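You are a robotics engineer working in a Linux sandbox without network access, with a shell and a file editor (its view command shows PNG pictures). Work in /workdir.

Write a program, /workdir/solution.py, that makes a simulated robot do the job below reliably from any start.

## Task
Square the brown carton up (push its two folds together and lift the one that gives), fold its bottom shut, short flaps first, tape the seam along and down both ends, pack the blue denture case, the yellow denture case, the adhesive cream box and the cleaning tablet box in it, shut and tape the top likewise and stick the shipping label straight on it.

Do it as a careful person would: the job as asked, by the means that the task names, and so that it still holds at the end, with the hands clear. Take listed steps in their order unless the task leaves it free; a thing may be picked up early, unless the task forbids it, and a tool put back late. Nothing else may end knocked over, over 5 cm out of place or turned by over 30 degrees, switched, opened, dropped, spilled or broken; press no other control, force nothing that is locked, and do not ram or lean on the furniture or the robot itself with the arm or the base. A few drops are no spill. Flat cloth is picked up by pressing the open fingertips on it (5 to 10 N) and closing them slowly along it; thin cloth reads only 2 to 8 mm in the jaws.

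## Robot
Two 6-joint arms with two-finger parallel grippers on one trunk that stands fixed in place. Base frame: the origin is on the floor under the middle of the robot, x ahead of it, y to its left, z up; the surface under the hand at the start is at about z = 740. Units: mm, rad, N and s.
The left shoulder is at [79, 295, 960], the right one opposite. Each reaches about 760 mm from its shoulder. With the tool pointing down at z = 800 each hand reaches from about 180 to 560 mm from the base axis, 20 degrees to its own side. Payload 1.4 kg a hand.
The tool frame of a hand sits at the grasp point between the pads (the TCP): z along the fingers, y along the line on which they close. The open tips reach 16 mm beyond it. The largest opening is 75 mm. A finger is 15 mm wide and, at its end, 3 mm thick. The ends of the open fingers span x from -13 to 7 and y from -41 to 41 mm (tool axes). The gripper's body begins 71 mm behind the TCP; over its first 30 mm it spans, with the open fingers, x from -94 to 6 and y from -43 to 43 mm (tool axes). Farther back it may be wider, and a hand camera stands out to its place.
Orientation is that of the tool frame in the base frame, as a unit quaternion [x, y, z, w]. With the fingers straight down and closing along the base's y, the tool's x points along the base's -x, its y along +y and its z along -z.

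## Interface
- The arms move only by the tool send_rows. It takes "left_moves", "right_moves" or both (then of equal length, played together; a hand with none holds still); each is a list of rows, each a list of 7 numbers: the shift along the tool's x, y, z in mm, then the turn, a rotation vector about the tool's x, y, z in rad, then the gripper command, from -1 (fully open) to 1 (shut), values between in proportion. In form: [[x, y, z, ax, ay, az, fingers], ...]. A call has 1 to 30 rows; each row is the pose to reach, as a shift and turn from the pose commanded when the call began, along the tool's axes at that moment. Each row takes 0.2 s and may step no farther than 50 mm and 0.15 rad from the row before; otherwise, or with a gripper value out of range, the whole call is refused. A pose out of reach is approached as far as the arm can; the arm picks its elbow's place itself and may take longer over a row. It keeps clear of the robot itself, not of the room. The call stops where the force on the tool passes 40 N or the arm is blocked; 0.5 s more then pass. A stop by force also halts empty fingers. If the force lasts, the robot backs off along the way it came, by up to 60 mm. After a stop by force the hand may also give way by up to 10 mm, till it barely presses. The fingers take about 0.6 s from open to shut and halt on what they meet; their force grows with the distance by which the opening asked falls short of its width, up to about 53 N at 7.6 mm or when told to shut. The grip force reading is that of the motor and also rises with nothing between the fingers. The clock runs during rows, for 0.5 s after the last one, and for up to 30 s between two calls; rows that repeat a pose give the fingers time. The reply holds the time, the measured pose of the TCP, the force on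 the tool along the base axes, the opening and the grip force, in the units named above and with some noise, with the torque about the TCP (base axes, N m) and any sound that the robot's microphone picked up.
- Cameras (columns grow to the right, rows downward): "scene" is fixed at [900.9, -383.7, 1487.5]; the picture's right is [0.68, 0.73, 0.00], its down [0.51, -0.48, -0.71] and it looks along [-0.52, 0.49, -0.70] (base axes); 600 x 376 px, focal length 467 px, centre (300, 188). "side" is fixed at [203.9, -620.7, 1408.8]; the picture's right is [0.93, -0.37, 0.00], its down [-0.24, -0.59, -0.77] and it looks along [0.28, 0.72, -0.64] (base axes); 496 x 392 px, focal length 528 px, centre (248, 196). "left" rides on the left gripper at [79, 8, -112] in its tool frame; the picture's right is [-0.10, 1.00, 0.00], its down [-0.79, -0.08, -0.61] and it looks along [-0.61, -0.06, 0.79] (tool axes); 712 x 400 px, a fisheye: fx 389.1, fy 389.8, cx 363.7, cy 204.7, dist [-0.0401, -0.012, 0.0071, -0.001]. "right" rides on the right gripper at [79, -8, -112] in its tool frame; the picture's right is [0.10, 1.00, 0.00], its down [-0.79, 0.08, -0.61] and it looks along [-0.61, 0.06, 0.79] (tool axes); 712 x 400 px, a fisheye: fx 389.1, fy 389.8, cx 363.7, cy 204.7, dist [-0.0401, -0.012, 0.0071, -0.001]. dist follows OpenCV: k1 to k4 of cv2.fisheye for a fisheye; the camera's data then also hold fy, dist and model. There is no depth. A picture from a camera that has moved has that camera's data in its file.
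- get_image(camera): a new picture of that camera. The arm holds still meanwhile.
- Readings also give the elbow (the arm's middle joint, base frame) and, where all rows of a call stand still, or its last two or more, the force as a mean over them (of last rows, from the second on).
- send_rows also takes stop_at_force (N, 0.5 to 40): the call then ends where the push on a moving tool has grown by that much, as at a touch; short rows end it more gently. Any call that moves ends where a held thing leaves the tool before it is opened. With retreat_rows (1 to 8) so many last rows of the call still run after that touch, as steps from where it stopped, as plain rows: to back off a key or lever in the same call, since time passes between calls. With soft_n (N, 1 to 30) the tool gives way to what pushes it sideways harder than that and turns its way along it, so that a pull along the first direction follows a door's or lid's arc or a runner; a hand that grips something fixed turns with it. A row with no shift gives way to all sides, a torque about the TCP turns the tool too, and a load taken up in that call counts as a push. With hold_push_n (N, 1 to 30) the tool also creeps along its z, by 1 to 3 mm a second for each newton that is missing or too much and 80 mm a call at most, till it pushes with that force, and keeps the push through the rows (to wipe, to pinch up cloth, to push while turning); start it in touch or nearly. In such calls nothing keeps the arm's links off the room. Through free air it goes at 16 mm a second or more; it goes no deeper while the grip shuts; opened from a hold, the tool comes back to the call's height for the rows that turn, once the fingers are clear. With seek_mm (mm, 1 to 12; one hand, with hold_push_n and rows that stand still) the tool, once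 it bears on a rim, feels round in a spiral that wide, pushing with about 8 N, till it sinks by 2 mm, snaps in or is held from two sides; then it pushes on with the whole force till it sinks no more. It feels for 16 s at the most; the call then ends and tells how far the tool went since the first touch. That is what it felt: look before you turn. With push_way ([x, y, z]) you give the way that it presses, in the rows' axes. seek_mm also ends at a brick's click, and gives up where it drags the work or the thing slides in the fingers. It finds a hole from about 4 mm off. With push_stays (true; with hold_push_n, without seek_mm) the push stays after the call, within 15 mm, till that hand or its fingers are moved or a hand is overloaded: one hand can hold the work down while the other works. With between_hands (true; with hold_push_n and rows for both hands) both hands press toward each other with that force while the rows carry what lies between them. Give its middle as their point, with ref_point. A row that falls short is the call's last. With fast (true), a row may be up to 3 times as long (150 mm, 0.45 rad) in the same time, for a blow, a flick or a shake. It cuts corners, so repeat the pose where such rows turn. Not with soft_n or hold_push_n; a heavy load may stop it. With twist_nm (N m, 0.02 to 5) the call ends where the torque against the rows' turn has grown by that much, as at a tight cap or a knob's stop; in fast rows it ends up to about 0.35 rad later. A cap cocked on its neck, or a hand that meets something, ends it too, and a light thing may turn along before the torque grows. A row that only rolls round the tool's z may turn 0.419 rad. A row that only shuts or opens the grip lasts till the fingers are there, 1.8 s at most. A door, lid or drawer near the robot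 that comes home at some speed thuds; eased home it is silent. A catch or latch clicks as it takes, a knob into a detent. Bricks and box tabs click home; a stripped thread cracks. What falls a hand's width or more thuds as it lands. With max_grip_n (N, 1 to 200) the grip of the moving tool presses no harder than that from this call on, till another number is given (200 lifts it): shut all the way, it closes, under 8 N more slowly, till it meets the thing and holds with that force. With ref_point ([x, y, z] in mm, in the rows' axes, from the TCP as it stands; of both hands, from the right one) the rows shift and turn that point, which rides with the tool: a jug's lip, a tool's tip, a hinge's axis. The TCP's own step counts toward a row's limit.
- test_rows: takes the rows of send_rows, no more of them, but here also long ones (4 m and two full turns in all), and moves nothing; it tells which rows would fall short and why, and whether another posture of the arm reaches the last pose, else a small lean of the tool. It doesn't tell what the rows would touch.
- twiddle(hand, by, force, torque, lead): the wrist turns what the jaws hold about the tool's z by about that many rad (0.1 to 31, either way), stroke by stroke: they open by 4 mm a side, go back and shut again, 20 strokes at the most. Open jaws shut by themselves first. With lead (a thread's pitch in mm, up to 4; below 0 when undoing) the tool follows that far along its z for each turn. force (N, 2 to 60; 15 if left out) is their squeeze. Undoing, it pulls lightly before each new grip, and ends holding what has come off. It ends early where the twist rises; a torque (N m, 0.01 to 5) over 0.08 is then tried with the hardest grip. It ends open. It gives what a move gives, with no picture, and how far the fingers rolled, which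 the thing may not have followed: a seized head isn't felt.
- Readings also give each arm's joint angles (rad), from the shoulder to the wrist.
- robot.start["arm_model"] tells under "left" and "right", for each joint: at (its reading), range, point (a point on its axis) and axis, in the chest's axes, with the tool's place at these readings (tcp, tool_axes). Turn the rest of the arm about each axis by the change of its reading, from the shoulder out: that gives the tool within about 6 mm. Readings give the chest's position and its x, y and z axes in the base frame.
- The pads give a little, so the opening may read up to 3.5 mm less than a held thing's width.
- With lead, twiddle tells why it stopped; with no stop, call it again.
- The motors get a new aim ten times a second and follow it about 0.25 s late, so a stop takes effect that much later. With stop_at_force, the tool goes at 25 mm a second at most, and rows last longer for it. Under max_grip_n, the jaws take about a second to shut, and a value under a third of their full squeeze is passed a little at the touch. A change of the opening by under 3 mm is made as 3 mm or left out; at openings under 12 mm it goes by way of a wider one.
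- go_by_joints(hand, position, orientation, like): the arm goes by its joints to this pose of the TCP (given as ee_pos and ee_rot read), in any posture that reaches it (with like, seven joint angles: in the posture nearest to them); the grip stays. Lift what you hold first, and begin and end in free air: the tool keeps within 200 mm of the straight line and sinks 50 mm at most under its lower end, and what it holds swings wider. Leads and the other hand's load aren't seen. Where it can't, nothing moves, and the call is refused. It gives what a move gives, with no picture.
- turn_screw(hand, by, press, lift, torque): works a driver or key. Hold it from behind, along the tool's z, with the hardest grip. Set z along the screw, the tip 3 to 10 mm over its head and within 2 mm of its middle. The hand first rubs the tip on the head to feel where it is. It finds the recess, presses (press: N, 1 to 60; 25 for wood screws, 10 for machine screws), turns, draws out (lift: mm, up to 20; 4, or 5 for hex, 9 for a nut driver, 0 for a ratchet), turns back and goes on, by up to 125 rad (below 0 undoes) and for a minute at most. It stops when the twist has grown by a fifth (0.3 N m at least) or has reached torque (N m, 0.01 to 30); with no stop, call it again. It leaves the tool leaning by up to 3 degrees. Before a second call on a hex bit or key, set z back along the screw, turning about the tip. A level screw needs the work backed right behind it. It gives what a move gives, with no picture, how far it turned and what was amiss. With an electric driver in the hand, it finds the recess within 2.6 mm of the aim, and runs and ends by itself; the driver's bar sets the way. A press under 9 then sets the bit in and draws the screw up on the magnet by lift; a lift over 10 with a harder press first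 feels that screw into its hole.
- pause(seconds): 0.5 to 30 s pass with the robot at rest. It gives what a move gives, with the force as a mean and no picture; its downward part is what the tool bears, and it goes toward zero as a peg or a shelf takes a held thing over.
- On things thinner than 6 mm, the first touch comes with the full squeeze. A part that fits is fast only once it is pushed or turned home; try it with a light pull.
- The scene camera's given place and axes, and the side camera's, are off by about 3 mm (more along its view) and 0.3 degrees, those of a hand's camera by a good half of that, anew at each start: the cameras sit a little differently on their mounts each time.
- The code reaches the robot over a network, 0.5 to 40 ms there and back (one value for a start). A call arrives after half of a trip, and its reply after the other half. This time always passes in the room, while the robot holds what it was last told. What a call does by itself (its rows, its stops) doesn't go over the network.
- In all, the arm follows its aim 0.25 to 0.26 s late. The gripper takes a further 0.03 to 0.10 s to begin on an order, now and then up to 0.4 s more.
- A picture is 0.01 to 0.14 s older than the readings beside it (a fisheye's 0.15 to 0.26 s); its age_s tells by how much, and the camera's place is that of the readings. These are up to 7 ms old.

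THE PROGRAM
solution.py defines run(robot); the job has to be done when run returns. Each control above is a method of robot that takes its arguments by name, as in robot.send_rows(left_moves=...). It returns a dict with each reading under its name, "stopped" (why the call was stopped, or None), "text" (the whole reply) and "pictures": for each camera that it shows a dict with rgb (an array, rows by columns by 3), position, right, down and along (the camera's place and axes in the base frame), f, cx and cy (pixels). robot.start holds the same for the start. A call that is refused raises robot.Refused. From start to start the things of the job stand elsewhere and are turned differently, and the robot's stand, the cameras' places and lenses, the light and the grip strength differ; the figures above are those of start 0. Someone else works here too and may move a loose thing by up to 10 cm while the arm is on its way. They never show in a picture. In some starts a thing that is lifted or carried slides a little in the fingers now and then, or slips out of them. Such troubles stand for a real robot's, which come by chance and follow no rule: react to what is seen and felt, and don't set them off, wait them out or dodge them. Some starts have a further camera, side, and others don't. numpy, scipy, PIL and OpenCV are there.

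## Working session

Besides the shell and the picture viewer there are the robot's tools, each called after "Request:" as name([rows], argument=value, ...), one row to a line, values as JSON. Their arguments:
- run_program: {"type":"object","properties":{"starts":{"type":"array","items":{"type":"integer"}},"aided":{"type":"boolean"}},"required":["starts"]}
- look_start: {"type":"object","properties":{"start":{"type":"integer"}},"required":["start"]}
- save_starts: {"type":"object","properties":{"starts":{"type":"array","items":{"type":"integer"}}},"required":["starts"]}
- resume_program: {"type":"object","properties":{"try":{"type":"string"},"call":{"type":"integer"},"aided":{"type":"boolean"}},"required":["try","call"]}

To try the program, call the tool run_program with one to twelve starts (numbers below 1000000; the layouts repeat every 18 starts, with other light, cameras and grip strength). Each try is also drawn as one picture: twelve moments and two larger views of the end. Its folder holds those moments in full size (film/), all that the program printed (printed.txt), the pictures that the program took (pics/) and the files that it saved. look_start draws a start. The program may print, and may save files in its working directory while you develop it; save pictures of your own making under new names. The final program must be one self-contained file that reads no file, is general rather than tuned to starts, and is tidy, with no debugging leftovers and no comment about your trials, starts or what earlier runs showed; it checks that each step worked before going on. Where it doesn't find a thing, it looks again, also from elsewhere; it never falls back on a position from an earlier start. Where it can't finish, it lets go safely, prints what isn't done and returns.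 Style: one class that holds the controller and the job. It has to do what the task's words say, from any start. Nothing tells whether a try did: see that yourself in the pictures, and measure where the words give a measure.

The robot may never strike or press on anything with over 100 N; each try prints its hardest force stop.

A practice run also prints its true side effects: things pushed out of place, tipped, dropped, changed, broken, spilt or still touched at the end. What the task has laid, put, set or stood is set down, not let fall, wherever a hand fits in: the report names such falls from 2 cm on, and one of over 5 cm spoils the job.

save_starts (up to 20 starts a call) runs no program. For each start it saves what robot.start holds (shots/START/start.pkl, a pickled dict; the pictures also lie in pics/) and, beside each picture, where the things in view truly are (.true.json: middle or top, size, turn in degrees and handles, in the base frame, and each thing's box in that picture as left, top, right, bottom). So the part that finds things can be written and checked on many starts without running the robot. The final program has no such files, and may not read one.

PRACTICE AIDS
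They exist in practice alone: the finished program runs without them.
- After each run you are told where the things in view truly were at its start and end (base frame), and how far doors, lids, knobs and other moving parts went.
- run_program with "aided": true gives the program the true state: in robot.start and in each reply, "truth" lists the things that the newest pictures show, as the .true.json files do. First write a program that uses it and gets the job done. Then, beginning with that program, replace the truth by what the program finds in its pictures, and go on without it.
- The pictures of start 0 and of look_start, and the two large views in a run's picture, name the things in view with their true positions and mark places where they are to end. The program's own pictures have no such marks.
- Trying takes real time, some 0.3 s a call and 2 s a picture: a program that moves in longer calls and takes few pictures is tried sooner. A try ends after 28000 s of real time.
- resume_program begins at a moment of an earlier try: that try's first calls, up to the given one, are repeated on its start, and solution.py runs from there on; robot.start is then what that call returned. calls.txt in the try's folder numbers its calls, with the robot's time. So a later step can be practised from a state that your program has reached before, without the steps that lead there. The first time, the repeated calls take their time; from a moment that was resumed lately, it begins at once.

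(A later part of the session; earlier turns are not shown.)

```bash
cd /workdir && cat f/00_head.py f/05_things.py f/20_arm.py
```

```text
"""Builds a flat carton, packs it, tapes it shut and labels it, with two soft arms.

Lengths are in mm, angles in degrees, forces in N. A pose is a pair of a place and axes, a box is a pose with half sizes.
The geometry takes any leading dimensions, so that whole paths, and many candidates for them, are worked out at once.
"""
import contextlib
import itertools

import cv2
import numpy as np
from scipy import ndimage
from scipy.spatial.transform import Rotation

rad, deg = np.radians, np.degrees
EX, EY, EZ = EYE = np.eye(3)
HANDS = ("left", "right")
SIDE = {"left": 1.0, "right": -1.0}
OTHER = {"left": "right", "right": "left"}
TABLE = 740.0

JOINT_LOW = np.array([-148, -88, 2, -88, 2, -118.0])
JOINT_HIGH = np.array([173, 118, 175, 88, 178, 118.0])
STIFFNESS = rad([80, 80, 80, 10, 10, 10])  # N m for each degree
MOST_TORQUE = np.array([5, 6, 5, 2.5, 2.5, 1.2])

# An arm's error: six joint offsets, its shift, its pitch, the wrist's softness, and its camera's shift and turn.
USUAL_ERROR = np.array([0, 0.6, 0, 1.0, 0, 0, 1, 0, 2, -0.8, 0.9, 0, 0, 0, 0, 0, 0])
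ERROR_SPREAD = np.array([0.4, 0.4, 0.4, 2.5, 2, 2.5, 2, 4, 1.5, 0.3, 0.2, 1.7, 1.7, 1.7, 0.17, 0.17, 0.17])

# Spheres (x, y, z, radius) in the tool's axes; a finger's y counts from its pad.
FINGER = np.array([(-3, 1.5, 14, 2), (5, 1.5, 14, 2), (-10, 3, 4, 3), (4, 3, 4, 3), (-19, 4, -6, 4), (3, 4, -6, 4), (-27, 6, -18, 6),
                   (1, 6, -18, 6), (-35, 8, -30, 8), (-1, 8, -30, 8), (-43, 14, -50, 14), (-7, 14, -50, 14), (-84, 14, -63, 12)])
PALM = np.array([(x, y, -77, 12) for x in (-83, -44, -5) for y in (-32, 0, 32)] + [(-44, 0, z, 31) for z in (-108, -132, -156, -180)]
                + [(x, 0, x / 7 - 134, 9) for x in range(-12, 70, 11)] + [(86, 0, -126, 21)])
TIP_SPHERES = 8
TIP, HEEL = np.array([0, 0, 16.0]), np.array([-5, 0, 16.0])
TRUNK = [(np.array(box[:3]), EYE, np.array(box[3:])) for box in (
    (0, 0, 825, 190, 440, 37), (0, 0, 1200, 40, 40, 400), (60, 300, 940, 52, 52, 85), (60, -300, 940, 52, 52, 85))]


def vec(*parts):
    return np.stack(np.broadcast_arrays(*parts), -1).astype(float)


def size(v):
    return np.linalg.norm(v, axis=-1)


def unit(v):
    return v / size(v)[..., None]


def times(amount, v):
    return np.asarray(amount)[..., None] * v


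def sin(angle):
    return np.sin(rad(angle))


def cos(angle):
    return np.cos(rad(angle))


def heading(v):
    return deg(np.arctan2(v[..., 1], v[..., 0]))


def wrap(angle, period=360):
    return (angle + period / 2) % period - period / 2


def turn(axis, angle):
    skew, angle = np.cross(EYE, np.asarray(axis)[..., None, :]), np.asarray(angle)[..., None, None]
    return EYE + sin(angle) * skew + (1 - cos(angle)) * (skew @ skew)


def spin(v):
    """The turn about v by its length."""
    return turn(v / (size(v)[..., None] + 1e-12), size(v))


def spun(axes):
    return deg(Rotation.from_matrix(axes.reshape(-1, 3, 3)).as_rotvec()).reshape(axes.shape[:-1])


def back(axes):
    return np.swapaxes(axes, -1, -2)


def apply(axes, v):
    return (axes @ np.asarray(v, float)[..., None])[..., 0]


def frame(z, y):
    z, y = np.broadcast_arrays(unit(z), y)
    y = unit(y - times((y * z).sum(-1), z))
    return np.stack([np.cross(y, z), y, z], -1)


def leaning(x, y, roll):
    """The tool pointing down, rolled about the vertical and then leant toward x and y."""
    return spin(vec(y, np.negative(x), 0)) @ turn(EZ, roll) @ frame(-EZ, EY)


def within(outer, inner):
    """A pose or box given in the axes of another pose."""
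    return (outer[0] + apply(outer[1], inner[0]), outer[1] @ inner[1], *inner[2:])


def inverse(pose):
    return -apply(back(pose[1]), pose[0]), back(pose[1])


def shifted(pose, by):
    return (pose[0] + by, *pose[1:])


def grown(box, by):
    return box[0], box[1], box[2] + by


def withdrawn(pose, by):
    """The tool drawn back along its fingers."""
    return pose[0] - times(by, pose[1][..., 2]), pose[1]


def tool_at(point, axes, spot=TIP):
    """The pose at which that spot of the tool lies on the point."""
    return point - apply(axes, spot), axes


def rows(path):
    """The path with as many places as axes, and at least one row."""
    shape = np.broadcast_shapes(path[0].shape[:-1], path[1].shape[:-2], (1,))
    return np.broadcast_to(path[0], shape + (3,)), np.broadcast_to(path[1], shape + (3, 3))


def row(path, index):
    places, axes = rows(path)
    return places[..., index, :], axes[..., index, :, :]


def joined(*paths):
    paths = [rows(path) for path in paths]
    lead = np.broadcast_shapes(*(path[0].shape[:-2] for path in paths))
    return tuple(np.concatenate([np.broadcast_to(path[k], lead + path[k].shape[-2 - k:]) for path in paths], -2 - k) for k in (0, 1))


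def least(*values):
    return np.min(np.broadcast_arrays(*values), 0)


def chain(hand, q):
    """The tool's pose, the axes behind joint 4, and the places of shoulder, elbow, joint 4 and wrist."""
    side = SIDE[hand]
    base = turn(EZ, -side * q[..., 0])
    points = [vec(60, 300 * side, 960) + 20 * base[..., 0]]
    for k, link in enumerate(((0, 0, 264), (-60, 0, 245), (0, 0, 74))):
        axes = base @ turn(EY, q[..., 1:k + 2].sum(-1))
        points.append(points[-1] + apply(axes, link))
    tool = axes @ turn(EX, side * (90 - q[..., 4])) @ turn(EZ, -side * q[..., 5])
    return (points[-1] + apply(tool, (44, 0, 166.3)), tool), axes, points


def solve(hand, pose):
    """The joint angles for a pose, and how much farther the arm could stretch."""
    side, forearm, crook = SIDE[hand], np.hypot(245, 60), deg(np.arctan2(60, 245))
    wrist = pose[0] - apply(pose[1], (44, 0, 166.3)) - vec(60, 300 * side, 960)
    axes = turn(EZ, -heading(wrist)) @ pose[1]
    lean, swing = (heading(axes[..., ::-2, 2]) + 30) % 360 - 30, deg(np.arcsin(np.clip(-axes[..., 1, 2], -1, 1)))
    roll = heading((turn(EX, -swing) @ turn(EY, -lean) @ axes)[..., 0])
    reach = vec(wrist[..., 2] - 74 * cos(lean), size(wrist[..., :2]) - 20 - 74 * sin(lean))
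    bend = deg(np.arccos(np.clip((size(reach) ** 2 - 264 ** 2 - forearm ** 2) / (2 * 264 * forearm), -1, 1)))
    upper = heading(reach) - heading(vec(264 + forearm * cos(bend), forearm * sin(bend)))
    q = vec(-side * heading(wrist), upper, bend + crook, lean - upper - bend - crook, 90 - side * swing, -side * roll)
    return q, 264 + forearm - size(reach)


def jacobian(hand, q, spot):
    """For each joint, how a spot of the tool shifts (m) and turns for each rad."""
    tool, axes, (shoulder, elbow, fourth, wrist) = chain(hand, q)
    side, point = SIDE[hand], tool[0] + apply(tool[1], spot)
    joints = [(-side * EZ, vec(60, 300 * side, 0)), (axes[..., 1], shoulder), (axes[..., 1], elbow), (axes[..., 1], fourth),
              (-side * axes[..., 0], wrist), (-side * tool[1][..., 2], wrist)]
    return np.stack([np.concatenate(np.broadcast_arrays(np.cross(axis, point - at) / 1000, axis), -1) for axis, at in joints], -2)


def burden(q):
    """The torques of the arm's own weight."""
    lean, swing = q[..., 1:4].sum(-1), q[..., 4] - 90
    wrist = sin(lean) * (0.69 + 0.62 * cos(swing))
    elbow = wrist + 4.5 * sin(q[..., 1] + q[..., 2] - 14)
    return vec(0, elbow + 7.2 * sin(q[..., 1]), elbow, wrist, 0.62 * sin(swing) * cos(lean), 0)


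def friction(q, torque):
    """The joints' friction while they exert that torque besides bearing the arm."""
    return (0.38, 0.35, 0.3, 0.06, 0.06, 0.07) + abs(burden(q) - torque) * (0, 0.1, 0.1, 0.04, 0.12, 0)


def sag(q, error):
    """How far the links stand from where the motors read, by their offsets and their weight."""
    torque = burden(q)
    return error[:6] + np.where(np.arange(6) < 3, 0.03 * torque, error[10] * (0.37 * torque + 0.12 * np.tanh(torque / 0.05)))


def mounting(error):
    pivot, axes = vec(60, 0, 960), turn(EY, error[9])
    return pivot + error[6:9] - axes @ pivot, axes


def true_pose(hand, q, error):
    return within(mounting(error), chain(hand, q + sag(q, error))[0])


def arm_error(hand, home, shares=0):
    """The error that is off the usual one by those shares of its spread. Its shift counts at the tool, in the home posture."""
    error = USUAL_ERROR + ERROR_SPREAD * shares
    error[6:9] += error[6:9] + chain(hand, home)[0][0] - true_pose(hand, home, error)[0]
    return error


def motor_angles(hand, pose, error):
    """What the motors read at a true pose, and the margin to the nearest limit."""
    q, spare = solve(hand, within(inverse(mounting(error)), pose))
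    q = q - sag(q - error[:6], error)
    return q, np.minimum(np.minimum(q - JOINT_LOW, JOINT_HIGH - q).min(-1), spare / 2)


def box_gap(spheres, box):
    """For each pose and sphere, its distance from the box."""
    local = np.abs((spheres[0] - np.asarray(box[0])[..., None, :]) @ box[1]) - box[2]
    return size(np.maximum(local, 0)) + np.minimum(local.max(-1), 0) - spheres[1]


def sphere_gap(one, other):
    square = (one[0] ** 2).sum(-1)[..., None] + (other[0] ** 2).sum(-1)[..., None, :] - 2 * one[0] @ back(other[0])
    return (np.sqrt(np.maximum(square, 0)) - one[1][:, None] - other[1]).min((-1, -2))


def all_of(spheres):
    """The spheres of a whole path as one set."""
    return spheres[0].reshape(1, -1, 3), np.resize(spheres[1], spheres[0].size // 3)


def search(score, *bounds, rounds=8, crowd=96, rival=-np.inf):
    """The parameters within the bounds that score highest, and that score; it gives up when far behind a rival score.
    score gets a column of values for each parameter."""
    low, high = np.array(bounds, float).T
    chance = np.random.default_rng(0)
    tried = chance.uniform(low, high, (4 * crowd, len(low)))
    scores, bests = score(*tried.T[..., None]), []
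    for done in range(3 * rounds):
        bests.append(scores.max())
        if bests[-1] < rival - 110 / (done + 1) or done >= rounds and bests[-1] < bests[-4:][0] + 0.4:
            break
        top = np.argsort(-scores)[:crowd // 6]
        tried, scores = tried[top], scores[top]
        parents = tried[chance.integers(len(top), size=crowd) ** 2 // len(top)]
        spread = (0.7 * tried.std(0) + 0.02 * (high - low)) * chance.uniform(0.1, 1, (crowd, 1))
        new = np.clip(parents + spread * chance.normal(size=parents.shape), low, high)
        tried, scores = np.vstack([tried, new]), np.r_[scores, score(*new.T[..., None])]
    return tried[scores.argmax()], scores.max()


FACINGS = (0, 90, 180, 270)


def hinge(facing, angle):
    """The hinge of the upper flap on the wall that faces that way, folded in by the angle: x out of the flap, z to its rim."""
    return within((0, turn(EZ, facing)), (vec(70, 0, 48) if facing % 180 else vec(95, 0, 44.5), turn(EY, np.negative(angle))))


def flap(carton, facing, angle):
    return within(within(carton, hinge(facing, angle)), (vec(0, 0, 35), EYE, vec(1.75, 95 if facing % 180 else 67, 35)))


def on_flap(carton, facing, angle, along, out):
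    return within(within(carton, hinge(facing, angle)), (vec(3, along, out), EYE))[0]


def flap_grip(carton, facing, angle, slant, along, out=52, side=-1):
    """The jaws round a flap, the fingers slanting along its hinge. side tells which way round they are."""
    return within(within(carton, hinge(facing, angle)), (vec(0, along, out), frame(vec(0, sin(slant), -cos(slant)), times(np.sign(side), EX))))


def across_seam(carton, along, out=0, up=0, lean=38):
    """The right hand's fingers lying across the seam, or drawn out from there. They are skewed and rolled a little to suit the wrist."""
    skew = np.clip(67 - carton[0] @ (0.11, 0.014, 0) - heading(carton[1][..., 0]), -12, 20)
    heel, axes = within(within(carton, level(along, 0, skew, 46)), (vec(0, 16 - out, up), frame(vec(0, sin(lean), -cos(lean)), EX)))
    excess = np.clip(solve("right", tool_at(heel, axes))[0][..., 5] - 107, 0, lean / 2 - 11)
    return tool_at(heel, axes @ turn(EZ, -excess), HEEL)


def body(carton, above=48):
    """The standing carton's box from the table up to that height over its middle."""
    below = carton[0][..., 2].max() - TABLE
    return within(carton, (vec(0, 0, (above - below) / 2), EYE, vec(97, 72, (above + below) / 2)))


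# The tape gun's axes: x toward its roller, y toward its roll, z up as it lies.
ROLLER = vec(142, -47, 0)
GUN_WEIGHT = 4.7
GUN_SPHERES = np.array([(x, -15, 0, 18) for x in (-140, -112, -84, -56)] + [(35, 12, 0, 56), (-20, -15, -10, 22), (95, -30, -22, 12), (125, -25, 0, 14)]
                       + [(142, -47, z, 13) for z in (-17, 0, 17)])


# The roller's way over the carton: along, up, the gun's slope, and its push along and up.
SEAM = {"near end": [(-135, 70, 82, 0, 0), (-122, 12, 82, 0, 0), (-111, 12, 82, 0, 0), (-110, 12, 82, 4.5, 0), (-110, 42, 88, 4.5, 0)],
        "near top": [(-111, 42, 88, 0, 0), (-118, 48, 88, 0, 0), (-112, 73, 88, 0, 0), (-86, 73, 88, 0, 0), (-84, 64, 88, 0, 0), (-84, 63, 88, 0, -5), (-40, 63, 85, 0, -5)],
        "top": [(86, 63, 42, 0, -6), (86, 64, 42, 0, 0)],
        "far end": [(97, 71, 40, 0, 0), (121, 64, 36, 0, 0), (121, 40, 36, 0, 0), (111, 38, 36, 0, 0), (110, 38, 36, -4.5, 0), (110, 12, 36, -4.5, 0)],
        "cut": [(112, 12, 62, -4, 0)]}


def gun_grip(facing):
    """The jaws round the gun's handle, with the hand's camera toward the roller (1) or away from it (-1)."""
    return vec(-52 + 8 * facing, -16.5, -7), frame(-EZ, -facing * EY)


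def gun_on(carton, along, up, slope, swing):
    """The gun with its roller at that place in the plane of the seam. Toward the ends it is swung out of that plane, to ease the arm."""
    return within(carton, tool_at(vec(along, 0, up), turn(EZ, swing * along / 110) @ frame(EY, vec(-sin(slope), 0, cos(slope))), ROLLER))


GOODS = {"blue denture case": vec(78, 58, 36), "yellow denture case": vec(78, 58, 36), "cleaning tablet box": vec(70, 45, 34),
         "adhesive cream box": vec(105, 30, 24)}
# Where each lies in the carton: along, across, the height under it, its turn, and its play lengthwise.
SLOTS = dict(zip(GOODS, ((53, 0, -42, 90, 20), (-28, -29, -42, 0, 5), (-28, 34, -42, 0, 5), (-17, 0, -6, 90, 5))))
LOOSE_GRIP = (26, 62, 16, 26)
SPREAD = -15
CORNERS = vec(*np.meshgrid((-1, 1), (-1, 1), (-1, 1), indexing="ij")).reshape(8, 3)
BULKS = {None: np.zeros((0, 4)), "gun": GUN_SPHERES, **{name: np.c_[CORNERS * (whole / 2 - 8), np.full(8, 12)] for name, whole in GOODS.items()}}


def spheres_at(path, spheres):
    return path[0][..., None, :] + spheres[:, :3] @ back(path[1]), spheres[:, 3]


def walls(carton):
    """The open carton's sides and flaps."""
    return [box for facing in FACINGS for box in (
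        within(within(carton, hinge(facing, 0)), (vec(1, 0, -48), EYE, vec(2, 97 if facing % 180 else 72, 48))), flap(carton, facing, SPREAD * (facing % 180 > 0)))]


def resting(place, axes, half):
    """A tilted box with its lowest corner at the place's height."""
    return place + times(apply(np.abs(axes), half)[..., 2], EZ), axes


def label_grip(label, pitch, yaw, side, back=0):
    """The jaws above and below the label's near end. The label's x points to its far end."""
< truncated lines 354-478 >
...**getattr(self.robot, name)(**arguments)}
        self.heard += "".join(line for line in self.now["text"].splitlines() if line.startswith("heard"))
        self.noted(name, arguments)  #DEV

    def reading(self, hand):
        return vec(*self.now[hand + "_ee_pos"]), Rotation.from_quat(self.now[hand + "_ee_rot"]).as_matrix()

    def angles(self, hand):
        return deg(np.delete(self.now[hand + "_joint angles"], 2))

    def lag(self, hand):
        return solve(hand, self.sent[hand])[0] - self.angles(hand)

    def link_angles(self, hand):
        """The motors' angles, less what the gears give under the load."""
        lag = self.lag(hand)
        return self.angles(hand) - 0.04 * lag - vec(0.12, 0, 0, 0, 0, 0) * np.tanh(10 * lag)

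    def pose(self, hand):
        return true_pose(hand, self.link_angles(hand), self.error[hand])

    def point(self, hand, spot=TIP):
        return within(self.pose(hand), (spot, EYE))[0]

    def behind(self, hand):
        return size(self.pose(hand)[0] - self.goal[hand][0])

    def torque(self, hand, q, load):
        return apply(jacobian(hand, q, load[1])[..., :3], load[0])

    def resume(self, hand):
        """Makes the pose where the hand stands its command again."""
        place, axes = self.sent[hand] = self.reading(hand)
        try:
            self.call("go_by_joints", hand=hand, position=place.tolist(), orientation=Rotation.from_matrix(axes).as_quat().tolist())
        except self.robot.Refused:
            pass
        self.goal[hand], self.bias[hand] = self.pose(hand), np.zeros(6)

    def send(self, paths, **options):
        """Plays the paths' rows, each led by as much as friction and loads hold the arm back."""
        commands = {}
        for hand, path in paths.items():
            q = motor_angles(hand, joined(self.goal[hand], path), self.error[hand])[0]
            drags = []
            for change in np.diff(q, axis=0):
                self.drag[hand] = np.clip(self.drag[hand] + change / 0.2, -1, 1)
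                drags.append(self.drag[hand])
            before = solve(hand, self.sent[hand])[0]
            loads = self.weight[hand], (self.push[hand][0] + self.rub[hand], self.push[hand][1])
            torque = sum(self.torque(hand, q, load) for load in loads)
            lead = self.bias[hand] + (torque + 0.75 * friction(q, torque) * (drags[:1] + drags)) / STIFFNESS
            lead += times(np.linspace(1, 0, len(q)) ** 2, before - q[0] - lead[0])
            commands[hand], self.goal[hand] = np.clip(q + lead, JOINT_LOW + 0.3, JOINT_HIGH - 0.3), row(path, -1)
        poses = [chain(hand, q)[0] for hand, q in commands.items()]
        strides = np.max([np.maximum(size(np.diff(p, axis=0)) / 45, size(spun(back(R[:-1]) @ R[1:])) / 8) for p, R in poses], 0)
        marks = np.concatenate([k + np.arange(1, n + 1) / n for k, n in enumerate(strides.astype(int) + 1)])
        for part in np.array_split(marks, -(-len(marks) // 30)):
            moves = {}
            for hand, q in commands.items():
                path = chain(hand, vec(*(np.interp(part, np.arange(len(q)), joint) for joint in q.T)))[0]
                place, axes = within(inverse(self.sent[hand]), path)
                moves[hand + "_moves"] = np.c_[place, rad(spun(axes)), np.full(len(part), 1 - self.opening[hand] / 37.5)].tolist()
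                self.sent[hand] = row(path, -1)
            self.call("send_rows", **moves, **options)
            if self.now["stopped"] or "out of reach" in self.now["text"]:
                let_go = "left the tool" in self.now["text"]
                for hand in paths:
                    self.resume(hand)
                reached = sum(size(rows(path)[0] - self.goal[hand][0]) for hand, path in paths.items()).argmin()
                return let_go and self.send({hand: row(path, slice(reached, None)) for hand, path in paths.items()}, **options)
        return True

    def spaced(self, paths, step):
        """The paths from the hands' goals on, with equal numbers of rows at most one step apart."""
        count = max(len(rows(path)[0]) for path in paths.values())
        ways = {hand: joined(self.goal[hand], row(path, np.minimum(np.arange(count), len(rows(path)[0]) - 1))) for hand, path in paths.items()}
        legs = {hand: (np.diff(p, axis=0), spun(R[1:] @ back(R[:-1]))) for hand, (p, R) in ways.items()}
        steps = np.max([np.maximum(size(shift) / step, size(swing) / min(step / 2.5, 7)) for shift, swing in legs.values()], 0).astype(int) + 1
        leg, share = np.repeat(np.arange(count), steps), np.concatenate([np.arange(1, n + 1) / n for n in steps])
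        return {hand: (p[leg] + times(share, legs[hand][0][leg]), spin(times(share, legs[hand][1][leg])) @ R[leg]) for hand, (p, R) in ways.items()}

    def move(self, step=15, **paths):
        return self.send(self.spaced(paths, step))

    def correct(self, hand):
        """Leads the arm on by what it still lacks of its goal; while it pushes, only by a force across the push."""
        q, (force, spot) = self.link_angles(hand), self.push[hand]
        lack = motor_angles(hand, self.goal[hand], self.error[hand])[0] - q
        if force.any():
            motion, plane = jacobian(hand, q, spot)[:, :3], np.linalg.svd(force[None])[2][1:]
            motion = motion @ plane.T
            rub = plane @ self.rub[hand] + 0.7 * np.linalg.solve(motion.T @ (motion / STIFFNESS[:, None]), lack @ motion)
            self.rub[hand] = rub @ plane / max(1, size(rub) / 12)
        else:
            torque = STIFFNESS * (self.bias[hand] + 0.8 * lack)
            self.bias[hand] = torque / max(1, *np.abs(torque / MOST_TORQUE)) / STIFFNESS

    def settle(self, *hands, rounds=2):
        for _ in range(rounds):
            for hand in hands:
                self.correct(hand)
            self.send({hand: self.goal[hand] for hand in hands})

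    def follow(self, step=8, **paths):
        """Goes along the paths row by row, and corrects the arms after each. It ends where one is held back."""
        paths = self.spaced(paths, step)
        for k in range(len(next(iter(paths.values()))[0])):
            if not self.send({hand: row(path, k) for hand, path in paths.items()}) or max(map(self.behind, paths)) > 25:
                say("BLOCKED", self.calls, *map(self.behind, paths))  #DEV
                if getattr(self, "strict", 0) and "truth" in self.now and type(self.robot).__name__ != "Fake": self.show("", "lr"); self.peek(); raise SystemError("blocked")  #DEV
                return False
            for hand in paths:
                self.correct(hand)
        return True

    def press(self, hand, force, spot=TIP):
        self.push[hand], self.rub[hand] = (np.array(force, float), spot), self.rub[hand] * np.any(force)

    def relax(self, *hands):
        for hand in hands:
            self.push[hand], self.rub[hand], self.bias[hand] = (np.zeros(3), TIP), np.zeros(3), np.zeros(6)

    def jaws(self, hand, opening, **options):
        self.opening[hand] = opening
        self.send({hand: row(self.goal[hand], [0] * 5)}, **options)
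        return self.now[hand + "_opening"]

    def hold(self, hand, name, seat=(np.zeros(3), EYE)):
        """Notes what the hand carries, and how that sits in it."""
        self.held[hand], self.seat[hand], self.things[name] = name, seat, []
        self.carried[hand] = np.c_[spheres_at(seat, BULKS[name])]
        self.weight[hand] = GUN_WEIGHT * (name == "gun") * EZ, within(seat, (18 * EX, EYE))[0]

    def grips(self, hand):
        return self.now[hand + "_opening"] > 12

    def holding(self, hand, path):
        """The tool's path that takes what it carries along that path."""
        return within(path, inverse(self.seat[hand]))

    def lay(self, hand, pose):
        """Sets what the hand carries down on the table."""
        name, grip = self.held[hand], self.holding(hand, pose)
        self.travel(hand, shifted(grip, 50 * EZ))
        self.follow(12, **{hand: shifted(grip, times(vec(42, 4), EZ))})
        self.hold(hand, None)
        self.relax(hand)
        self.move(5, **{hand: grip})
        self.jaws(hand, min(self.now[hand + "_opening"] + 34, 75), max_grip_n=200)
        self.move(**{hand: withdrawn(grip, 70)})
        self.put(name, pose)

    # Keeping clear

    def spheres(self, hand, path, opening=0):
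        """Spheres that cover the arm along a path, the fingertips first, and its margin to the limits."""
        path = rows(path)
        q, margin = motor_angles(hand, path, self.error[hand])
        finger = FINGER + (0, opening / 2, 0, 0)
        tool = np.vstack([np.stack([finger, finger * (1, -1, 1, 1)], 1).reshape(-1, 4), PALM, self.carried[hand]])
        _, axes, (shoulder, elbow, fourth, wrist) = chain(hand, q + self.error[hand][:6])
        forearm = -230 * (axes @ turn(EY, -q[..., 3]))[..., 2]
        arm = [(wrist - 62 * axes[..., 0], 42), ((wrist + fourth) / 2 - 45 * axes[..., 0], 30), (elbow, 56), (0.4 * shoulder + 0.6 * elbow, 38)]
        arm += [(fourth + share * forearm, 43) for share in np.linspace(0, 1, 5)]
        links = np.stack([centre for centre, _ in arm], -2) + self.error[hand][6:9]
        centres = np.concatenate([path[0][..., None, :] + tool[:, :3] @ back(path[1]), links], -2)
        return centres, np.r_[tool[:, 3], [radius for _, radius in arm]], margin

    def standing(self, hand):
        return self.spheres(hand, self.goal[hand], self.opening[hand])

    def room(self, *without):
        return TRUNK + [box for name, boxes in self.things.items() if name not in without for box in boxes]

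    def put(self, name, pose):
        self.at[name], self.things[name] = pose, [within(pose, box) for box in HULLS[name]]

    def put_carton(self, pose, upper=None):
        """Notes where the carton is, and how the flaps at the end that its z points to stand."""
        self.upper = self.upper if upper is None else vec(*upper)
        below = 48 + 70 * cos(self.lower.min())
        bulk = vec(0, 0, 24 - below / 2), EYE, vec(97 + 70 * abs(sin(self.shear)), 3 + 70 * cos(self.shear), 24 + below / 2)
        self.at["carton"], self.things["carton"] = pose, [within(pose, bulk), *panels(pose, self.shear, self.upper)[1::3]]

    def gaps(self, spheres, boxes, arms=(), table=TABLE):
        """For each pose, the least distance from the limits, the table, the boxes and other arms."""
        return least(2.5 * spheres[2] - 5, (spheres[0][..., 2] - spheres[1]).min(-1) - table,
                     *(box_gap(spheres, box).min(-1) for box in boxes), *(sphere_gap(spheres, arm) - 6 for arm in arms))

    def slant_gaps(self, spheres, *boxes):
        """The same for boxes that the fingertips touch: near the tips, a small distance counts for more."""
        share = np.clip(size(spheres[0] - spheres[0][..., :4, :].mean(-2, keepdims=True)) / 150, 0.05, 1)
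        return least(*((box_gap(spheres, box) / share)[..., TIP_SPHERES:].min(-1) for box in boxes))

    def plan_pair(self, arm, *bounds):
        """For each hand, the parameters at which arm gives it the best score, with its spheres clear of the other's."""
        ways, others = {}, []
        for hand in HANDS * 2:
            def score(*way):
                spheres, own = arm(hand, *way)
                return own + least(30, *(sphere_gap(spheres, other).min(-1) for other in others)) - 30

            ways[hand], best = search(score, *bounds, crowd=64)
            others = [arm(hand, *ways[hand][:, None, None])[0]]
            say("pair", hand, ways[hand], best)  #DEV
        return ways

    def travel(self, hand, pose, opening=None, tries=2):
        """Goes through free air, along a curve of the joints that keeps clear of everything."""
        opening = self.opening[hand] if opening is None else opening
        boxes, other = self.room(), [self.standing(OTHER[hand])]
        first, last = motor_angles(hand, joined(self.goal[hand], pose), self.error[hand])[0]

        def curve(bulge, count=int(15 + abs(last - first).max() / (6 if self.held[hand] == "gun" else 15))):
            t, bulge = np.linspace(0, 1, count)[:, None], vec(*bulge)
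            q = first + (last - first) * t + 3 * t * (1 - t) * ((1 - t) * bulge[..., :6] + t * bulge[..., 6:])
            return true_pose(hand, np.clip(q, JOINT_LOW, JOINT_HIGH), self.error[hand])

        def score(*bulge):
            path = curve(bulge)
            gaps = self.gaps(self.spheres(hand, path, max(opening, self.opening[hand])), boxes, other)
            run = np.cumsum(size(np.diff(path[0], axis=-2, prepend=path[0][..., :1, :])), -1)
            wanted = least(35, gaps[..., :1] + run / 4, gaps[..., -1:] + (run[..., -1:] - run) / 4)
            return ((gaps - wanted) * 50 / (wanted.clip(5) + 15)).min(-1) - np.abs(vec(*bulge)).sum((-1, -2)) / 25 - run[..., -1] / 100

        bulge, best = np.zeros(12), score(*np.zeros((12, 1, 1)))[0]
        for reach in (20, 45, 80):
            if best < -9 - reach / 10:
                bulge, best = max((bulge, best), search(score, *[(-reach, reach)] * 12, crowd=48, rounds=10), key=lambda found: found[1])
        G = self.gaps(self.spheres(hand, curve(bulge, 61), opening), boxes, other); say("travel", hand, round(best), vec(G[0], G.min(), G[-1]).round()) if best < -30 or G[-1] < -3 or G.min() < min(G[0], G[-1], 15) - 3 else 0  #DEV
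        if best < -100 or self.gaps(self.spheres(hand, pose, opening), boxes, other) < -25:
            raise RuntimeError(f"the {hand} arm finds no way")
        self.relax(hand)
        self.opening[hand] = opening
        path = curve(bulge, 201)
        pace = (self.gaps(self.spheres(hand, path, opening), boxes, other)[1:] / 35).clip(0.35, 1)
        spent = np.cumsum(np.maximum(size(np.diff(path[0], axis=0)) / 28, size(spun(path[1][1:] @ back(path[1][:-1]))) / 6) / pace + 0.015)
        marks = np.searchsorted(spent, np.linspace(0, spent[-1], int(spent[-1]) + 1)[1:]) + 1
        if not self.send({hand: row(path, marks)}) and apart(self.goal[hand], pose) > 30:
            if tries == 1:
                raise RuntimeError(f"the {hand} arm is stopped on its way")
            self.travel(hand, pose, tries=tries - 1)

    def travel_both(self, poses, opening):
        first = max(HANDS, key=lambda hand: sphere_gap(self.spheres(hand, poses[hand], opening), self.standing(OTHER[hand])).min())
        self.make_way(first, poses[first])
        for hand in first, OTHER[first]:
            self.travel(hand, poses[hand], opening)

    def make_way(self, hand, path, *avoid):
        """Takes the other hand aside if it is near this one's path, the way there, or those spheres."""
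        ends = motor_angles(hand, joined(self.goal[hand], row(path, 0)), self.error[hand])[0]
        avoid = *avoid, self.spheres(hand, joined(true_pose(hand, np.linspace(*ends, 5)[2:4], self.error[hand]), path), 45)
        if min(sphere_gap(all_of(spheres), self.standing(OTHER[hand])).min() for spheres in avoid) < 45:
            self.watch(OTHER[hand], self.at["carton"][0], *avoid, far=450)
```

```bash
cd /workdir && sed -n 85,184p f/05_things.py; sed -n 1,32p f/20_arm.py
```

```text
    return place + times(apply(np.abs(axes), half)[..., 2], EZ), axes


def label_grip(label, pitch, yaw, side, back=0):
    """The jaws above and below the label's near end. The label's x points to its far end."""
    return within(label, tool_at(vec(-41 - back, 0, 0), turn(EY, pitch) @ turn(EZ, yaw) @ frame(EX, times(np.sign(side), EZ))))


# What stands round the work, in the axes of the bench: the room's wall, its door's lever and the leaflet on its easel.
FURNITURE = {"wall": (vec(0, 898, 400), EYE, vec(2000, 500, 1000)), "lever": (vec(-355, 385, 281), EYE, vec(80, 28, 18)),
             "leaflet": within((vec(329, 75, 133), turn(EY, 35)), (vec(100, 0, 0), EYE, vec(108, 216, 168)))}
BENCH_EDGE = -165
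# The edges of the bench and of the mat on it: their ends, and the direction across them.
BENCH_RIMS = [(np.linspace(*ends, 30), across) for *ends, across in (
    ((-165, -410, 0), (-165, -10, 0), EX), ((-165, 0, 0), (-165, 400, 0), EX), ((-160, -420, 0), (440, -420, 0), EY),
    ((-160, 405, 0), (340, 405, 0), EY), ((447, -410, 0), (447, -140, 0), EX))]


def level(x, y, yaw, z=TABLE):
    return vec(x, y, z), turn(EZ, yaw)


def placing(pose):
    return vec(*pose[0][:2], heading(pose[1][:, 0]))


def apart(one, other):
    """How far two poses differ, in mm and degrees together."""
    return np.hypot(size(one[0] - other[0]), 2 * size(spun(one[1] @ back(other[1]))))


def between(first, last, share):
    return first[0] + times(share, last[0] - first[0]), spin(times(share, spun(last[1] @ back(first[1])))) @ first[1]


def outline(path, half, count=5):
    """Points along the edges of a box that goes along the path."""
    points = np.array([point for point in itertools.product(np.linspace(-1, 1, count), repeat=3) if sorted(np.abs(point))[1] == 1])
    return spheres_at(rows(path), np.c_[points * half, np.zeros(len(points))])


def clearance(spheres, boxes):
    return least(*(box_gap(spheres, box).min((-1, -2)) for box in boxes))


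def panels(carton, shear=0, upper=(0, 0, 0, 0), lower=(0, 0, 0, 0)):
    """The walls and flaps of a carton that is out of square by the shear, with the flaps folded in by those angles."""
    boxes = []
    for facing, *angles in zip(FACINGS, upper, lower):
        long = facing % 180 > 0
        wall = within(carton, (turn(EZ, facing + shear * long)[..., 0] * (70 if long else 95), turn(EZ, facing + shear * (not long))))
        boxes.append(within(wall, (vec(1.75, 0, 0), EYE, vec(1.75, 95 if long else 70, 48))))
        for end, angle in zip((1, -1), angles):
            crease = within(wall, (vec(0, 0, end * (48 if long else 44.5)), turn(EY, -end * np.asarray(angle))))
            boxes.append(within(crease, (vec(1.75, 0, 35 * end), EYE, vec(1.75, 95 if long else 64, 35))))
    return boxes


def lying(flat, angle):
    """The carton on a long wall, with its bottom toward the robot, opened by the angle from where it lay flat."""
    return within(flat, (vec(0, 70 - 70 * cos(angle), 3.5 + 70 * sin(angle)), frame(-EX, EZ)))


def flat_under(x, y, yaw, angle=2):
    """Where the carton lay flat, from where its middle is."""
    return within(level(x, y, yaw), (vec(0, 70 * cos(angle) - 70, 0), EYE))


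def flat_panels(x, y, yaw, angle=2):
    return panels(lying(flat_under(x, y, yaw, angle), angle), angle - 90)


# For squaring: the corner of each hand that lies in its fold, and the jaws' opening.
FOLD_SPOT = {"left": vec(7, -3, 16), "right": vec(7, -13, 16)}
FOLD_JAWS = {"left": 0, "right": 26}


def at_fold(flat, hand, along, lean, angle=2, slide=0, out=0, up=0):
    """The hand at its fold, or that far out of it and over it, when the carton has opened by the angle."""
    if hand == "left":
        point, lean = vec(along, 165 - slide + out + 0 * angle, 3.2 + up), (lean[0], lean[1] - slide / 6)
    else:
        point = vec(along, -25 - 140 * cos(angle) - slide - out, 4.4 + 140 * sin(angle) + up)
    return within(flat, tool_at(point, turn(EX, lean[1]) @ leaning(lean[0], 0, 0), FOLD_SPOT[hand]))


# The boxes that bear each thing's colour, and the height at which it lies.
CASE = [(np.zeros(3), EYE, vec(*half, 18)) for half in ((39, 19), (35.5, 25.5), (29, 29))]
SHAPES = {"gun": ([(vec(x, -16.5, 0), EYE, vec(16.2, 10.3, 15.5)) for x in (-137, -104.5, -72, -39.5)]
                  + [(vec(35, 9.5, 25), turn(EZ, yaw), vec(34, 14, 1)) for yaw in (0, 45, 90, 135)], 29),
          "tape": ([(ROLLER - 6 * EX, EYE, vec(16, 9, 24))], 29), "label": ([(np.zeros(3), EYE, vec(57, 38, 0.3))], 75),
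          "blue denture case": (CASE, 18), "yellow denture case": (CASE, 18),
          "cleaning tablet box": ([(np.zeros(3), EYE, vec(35, 22.5, 17))], 17), "adhesive cream box": ([(11.5 * EZ, EYE, vec(52.5, 15, 0.5))], 12)}
# The boxes that the arms keep clear of. The label's first is its feeder.
HULLS = {"gun": [(vec(-87, -16, 0), EYE, vec(67, 12, 18)), (vec(35, 10, 0), EYE, vec(53, 53, 29)), (vec(115, -35, 0), EYE, vec(40, 25, 29))],
         "label": [(vec(26, 0, -37), EYE, vec(59, 60, 38)), *SHAPES["label"][0]], **{name: [(np.zeros(3), EYE, whole / 2)] for name, whole in GOODS.items()}}


def shape(name, pose):
    return [within(pose, box) for box in SHAPES[name][0]]


class Packer:
    """The controller of both arms, and the job."""

    def __init__(self, robot):
        self.robot, self.now = robot, robot.start
        self.home = {hand: self.angles(hand) for hand in HANDS}
        self.error = {hand: arm_error(hand, self.home[hand]) for hand in HANDS}
        self.sent = {hand: self.reading(hand) for hand in HANDS}
        self.goal = {hand: self.pose(hand) for hand in HANDS}
        self.opening = {hand: min(self.now[hand + "_opening"], 75) for hand in HANDS}
        self.bias = {hand: np.zeros(6) for hand in HANDS}
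        self.drag = {hand: np.zeros(6) for hand in HANDS}
        self.push = {hand: (np.zeros(3), TIP) for hand in HANDS}
        self.rub = {hand: np.zeros(3) for hand in HANDS}
        self.held, self.seat, self.carried, self.weight = {}, {}, {}, {}
        self.mount = {hand: within(inverse(chain(hand, self.home[hand])[0]), camera_pose(self.now["pictures"][hand])) for hand in HANDS}
        self.offset = {camera: np.zeros(3) for camera in self.now["pictures"] if camera not in HANDS}
        self.grey, self.at, self.things, self.load, self.heard = {}, {}, {}, {}, ""
        self.upper, self.lower, self.shear, self.maybe = np.zeros(4), np.zeros(4), -88, []
        self.bench = self.station = level(420, 110, 0)
        self.gun_home = None
        for hand in HANDS:
            self.hold(hand, None)

    # The arms

    def call(self, name, **arguments):
        self.now = {**self.now, **getattr(self.robot, name)(**arguments)}
        self.heard += "".join(line for line in self.now["text"].splitlines() if line.startswith("heard"))
        self.noted(name, arguments)  #DEV
```

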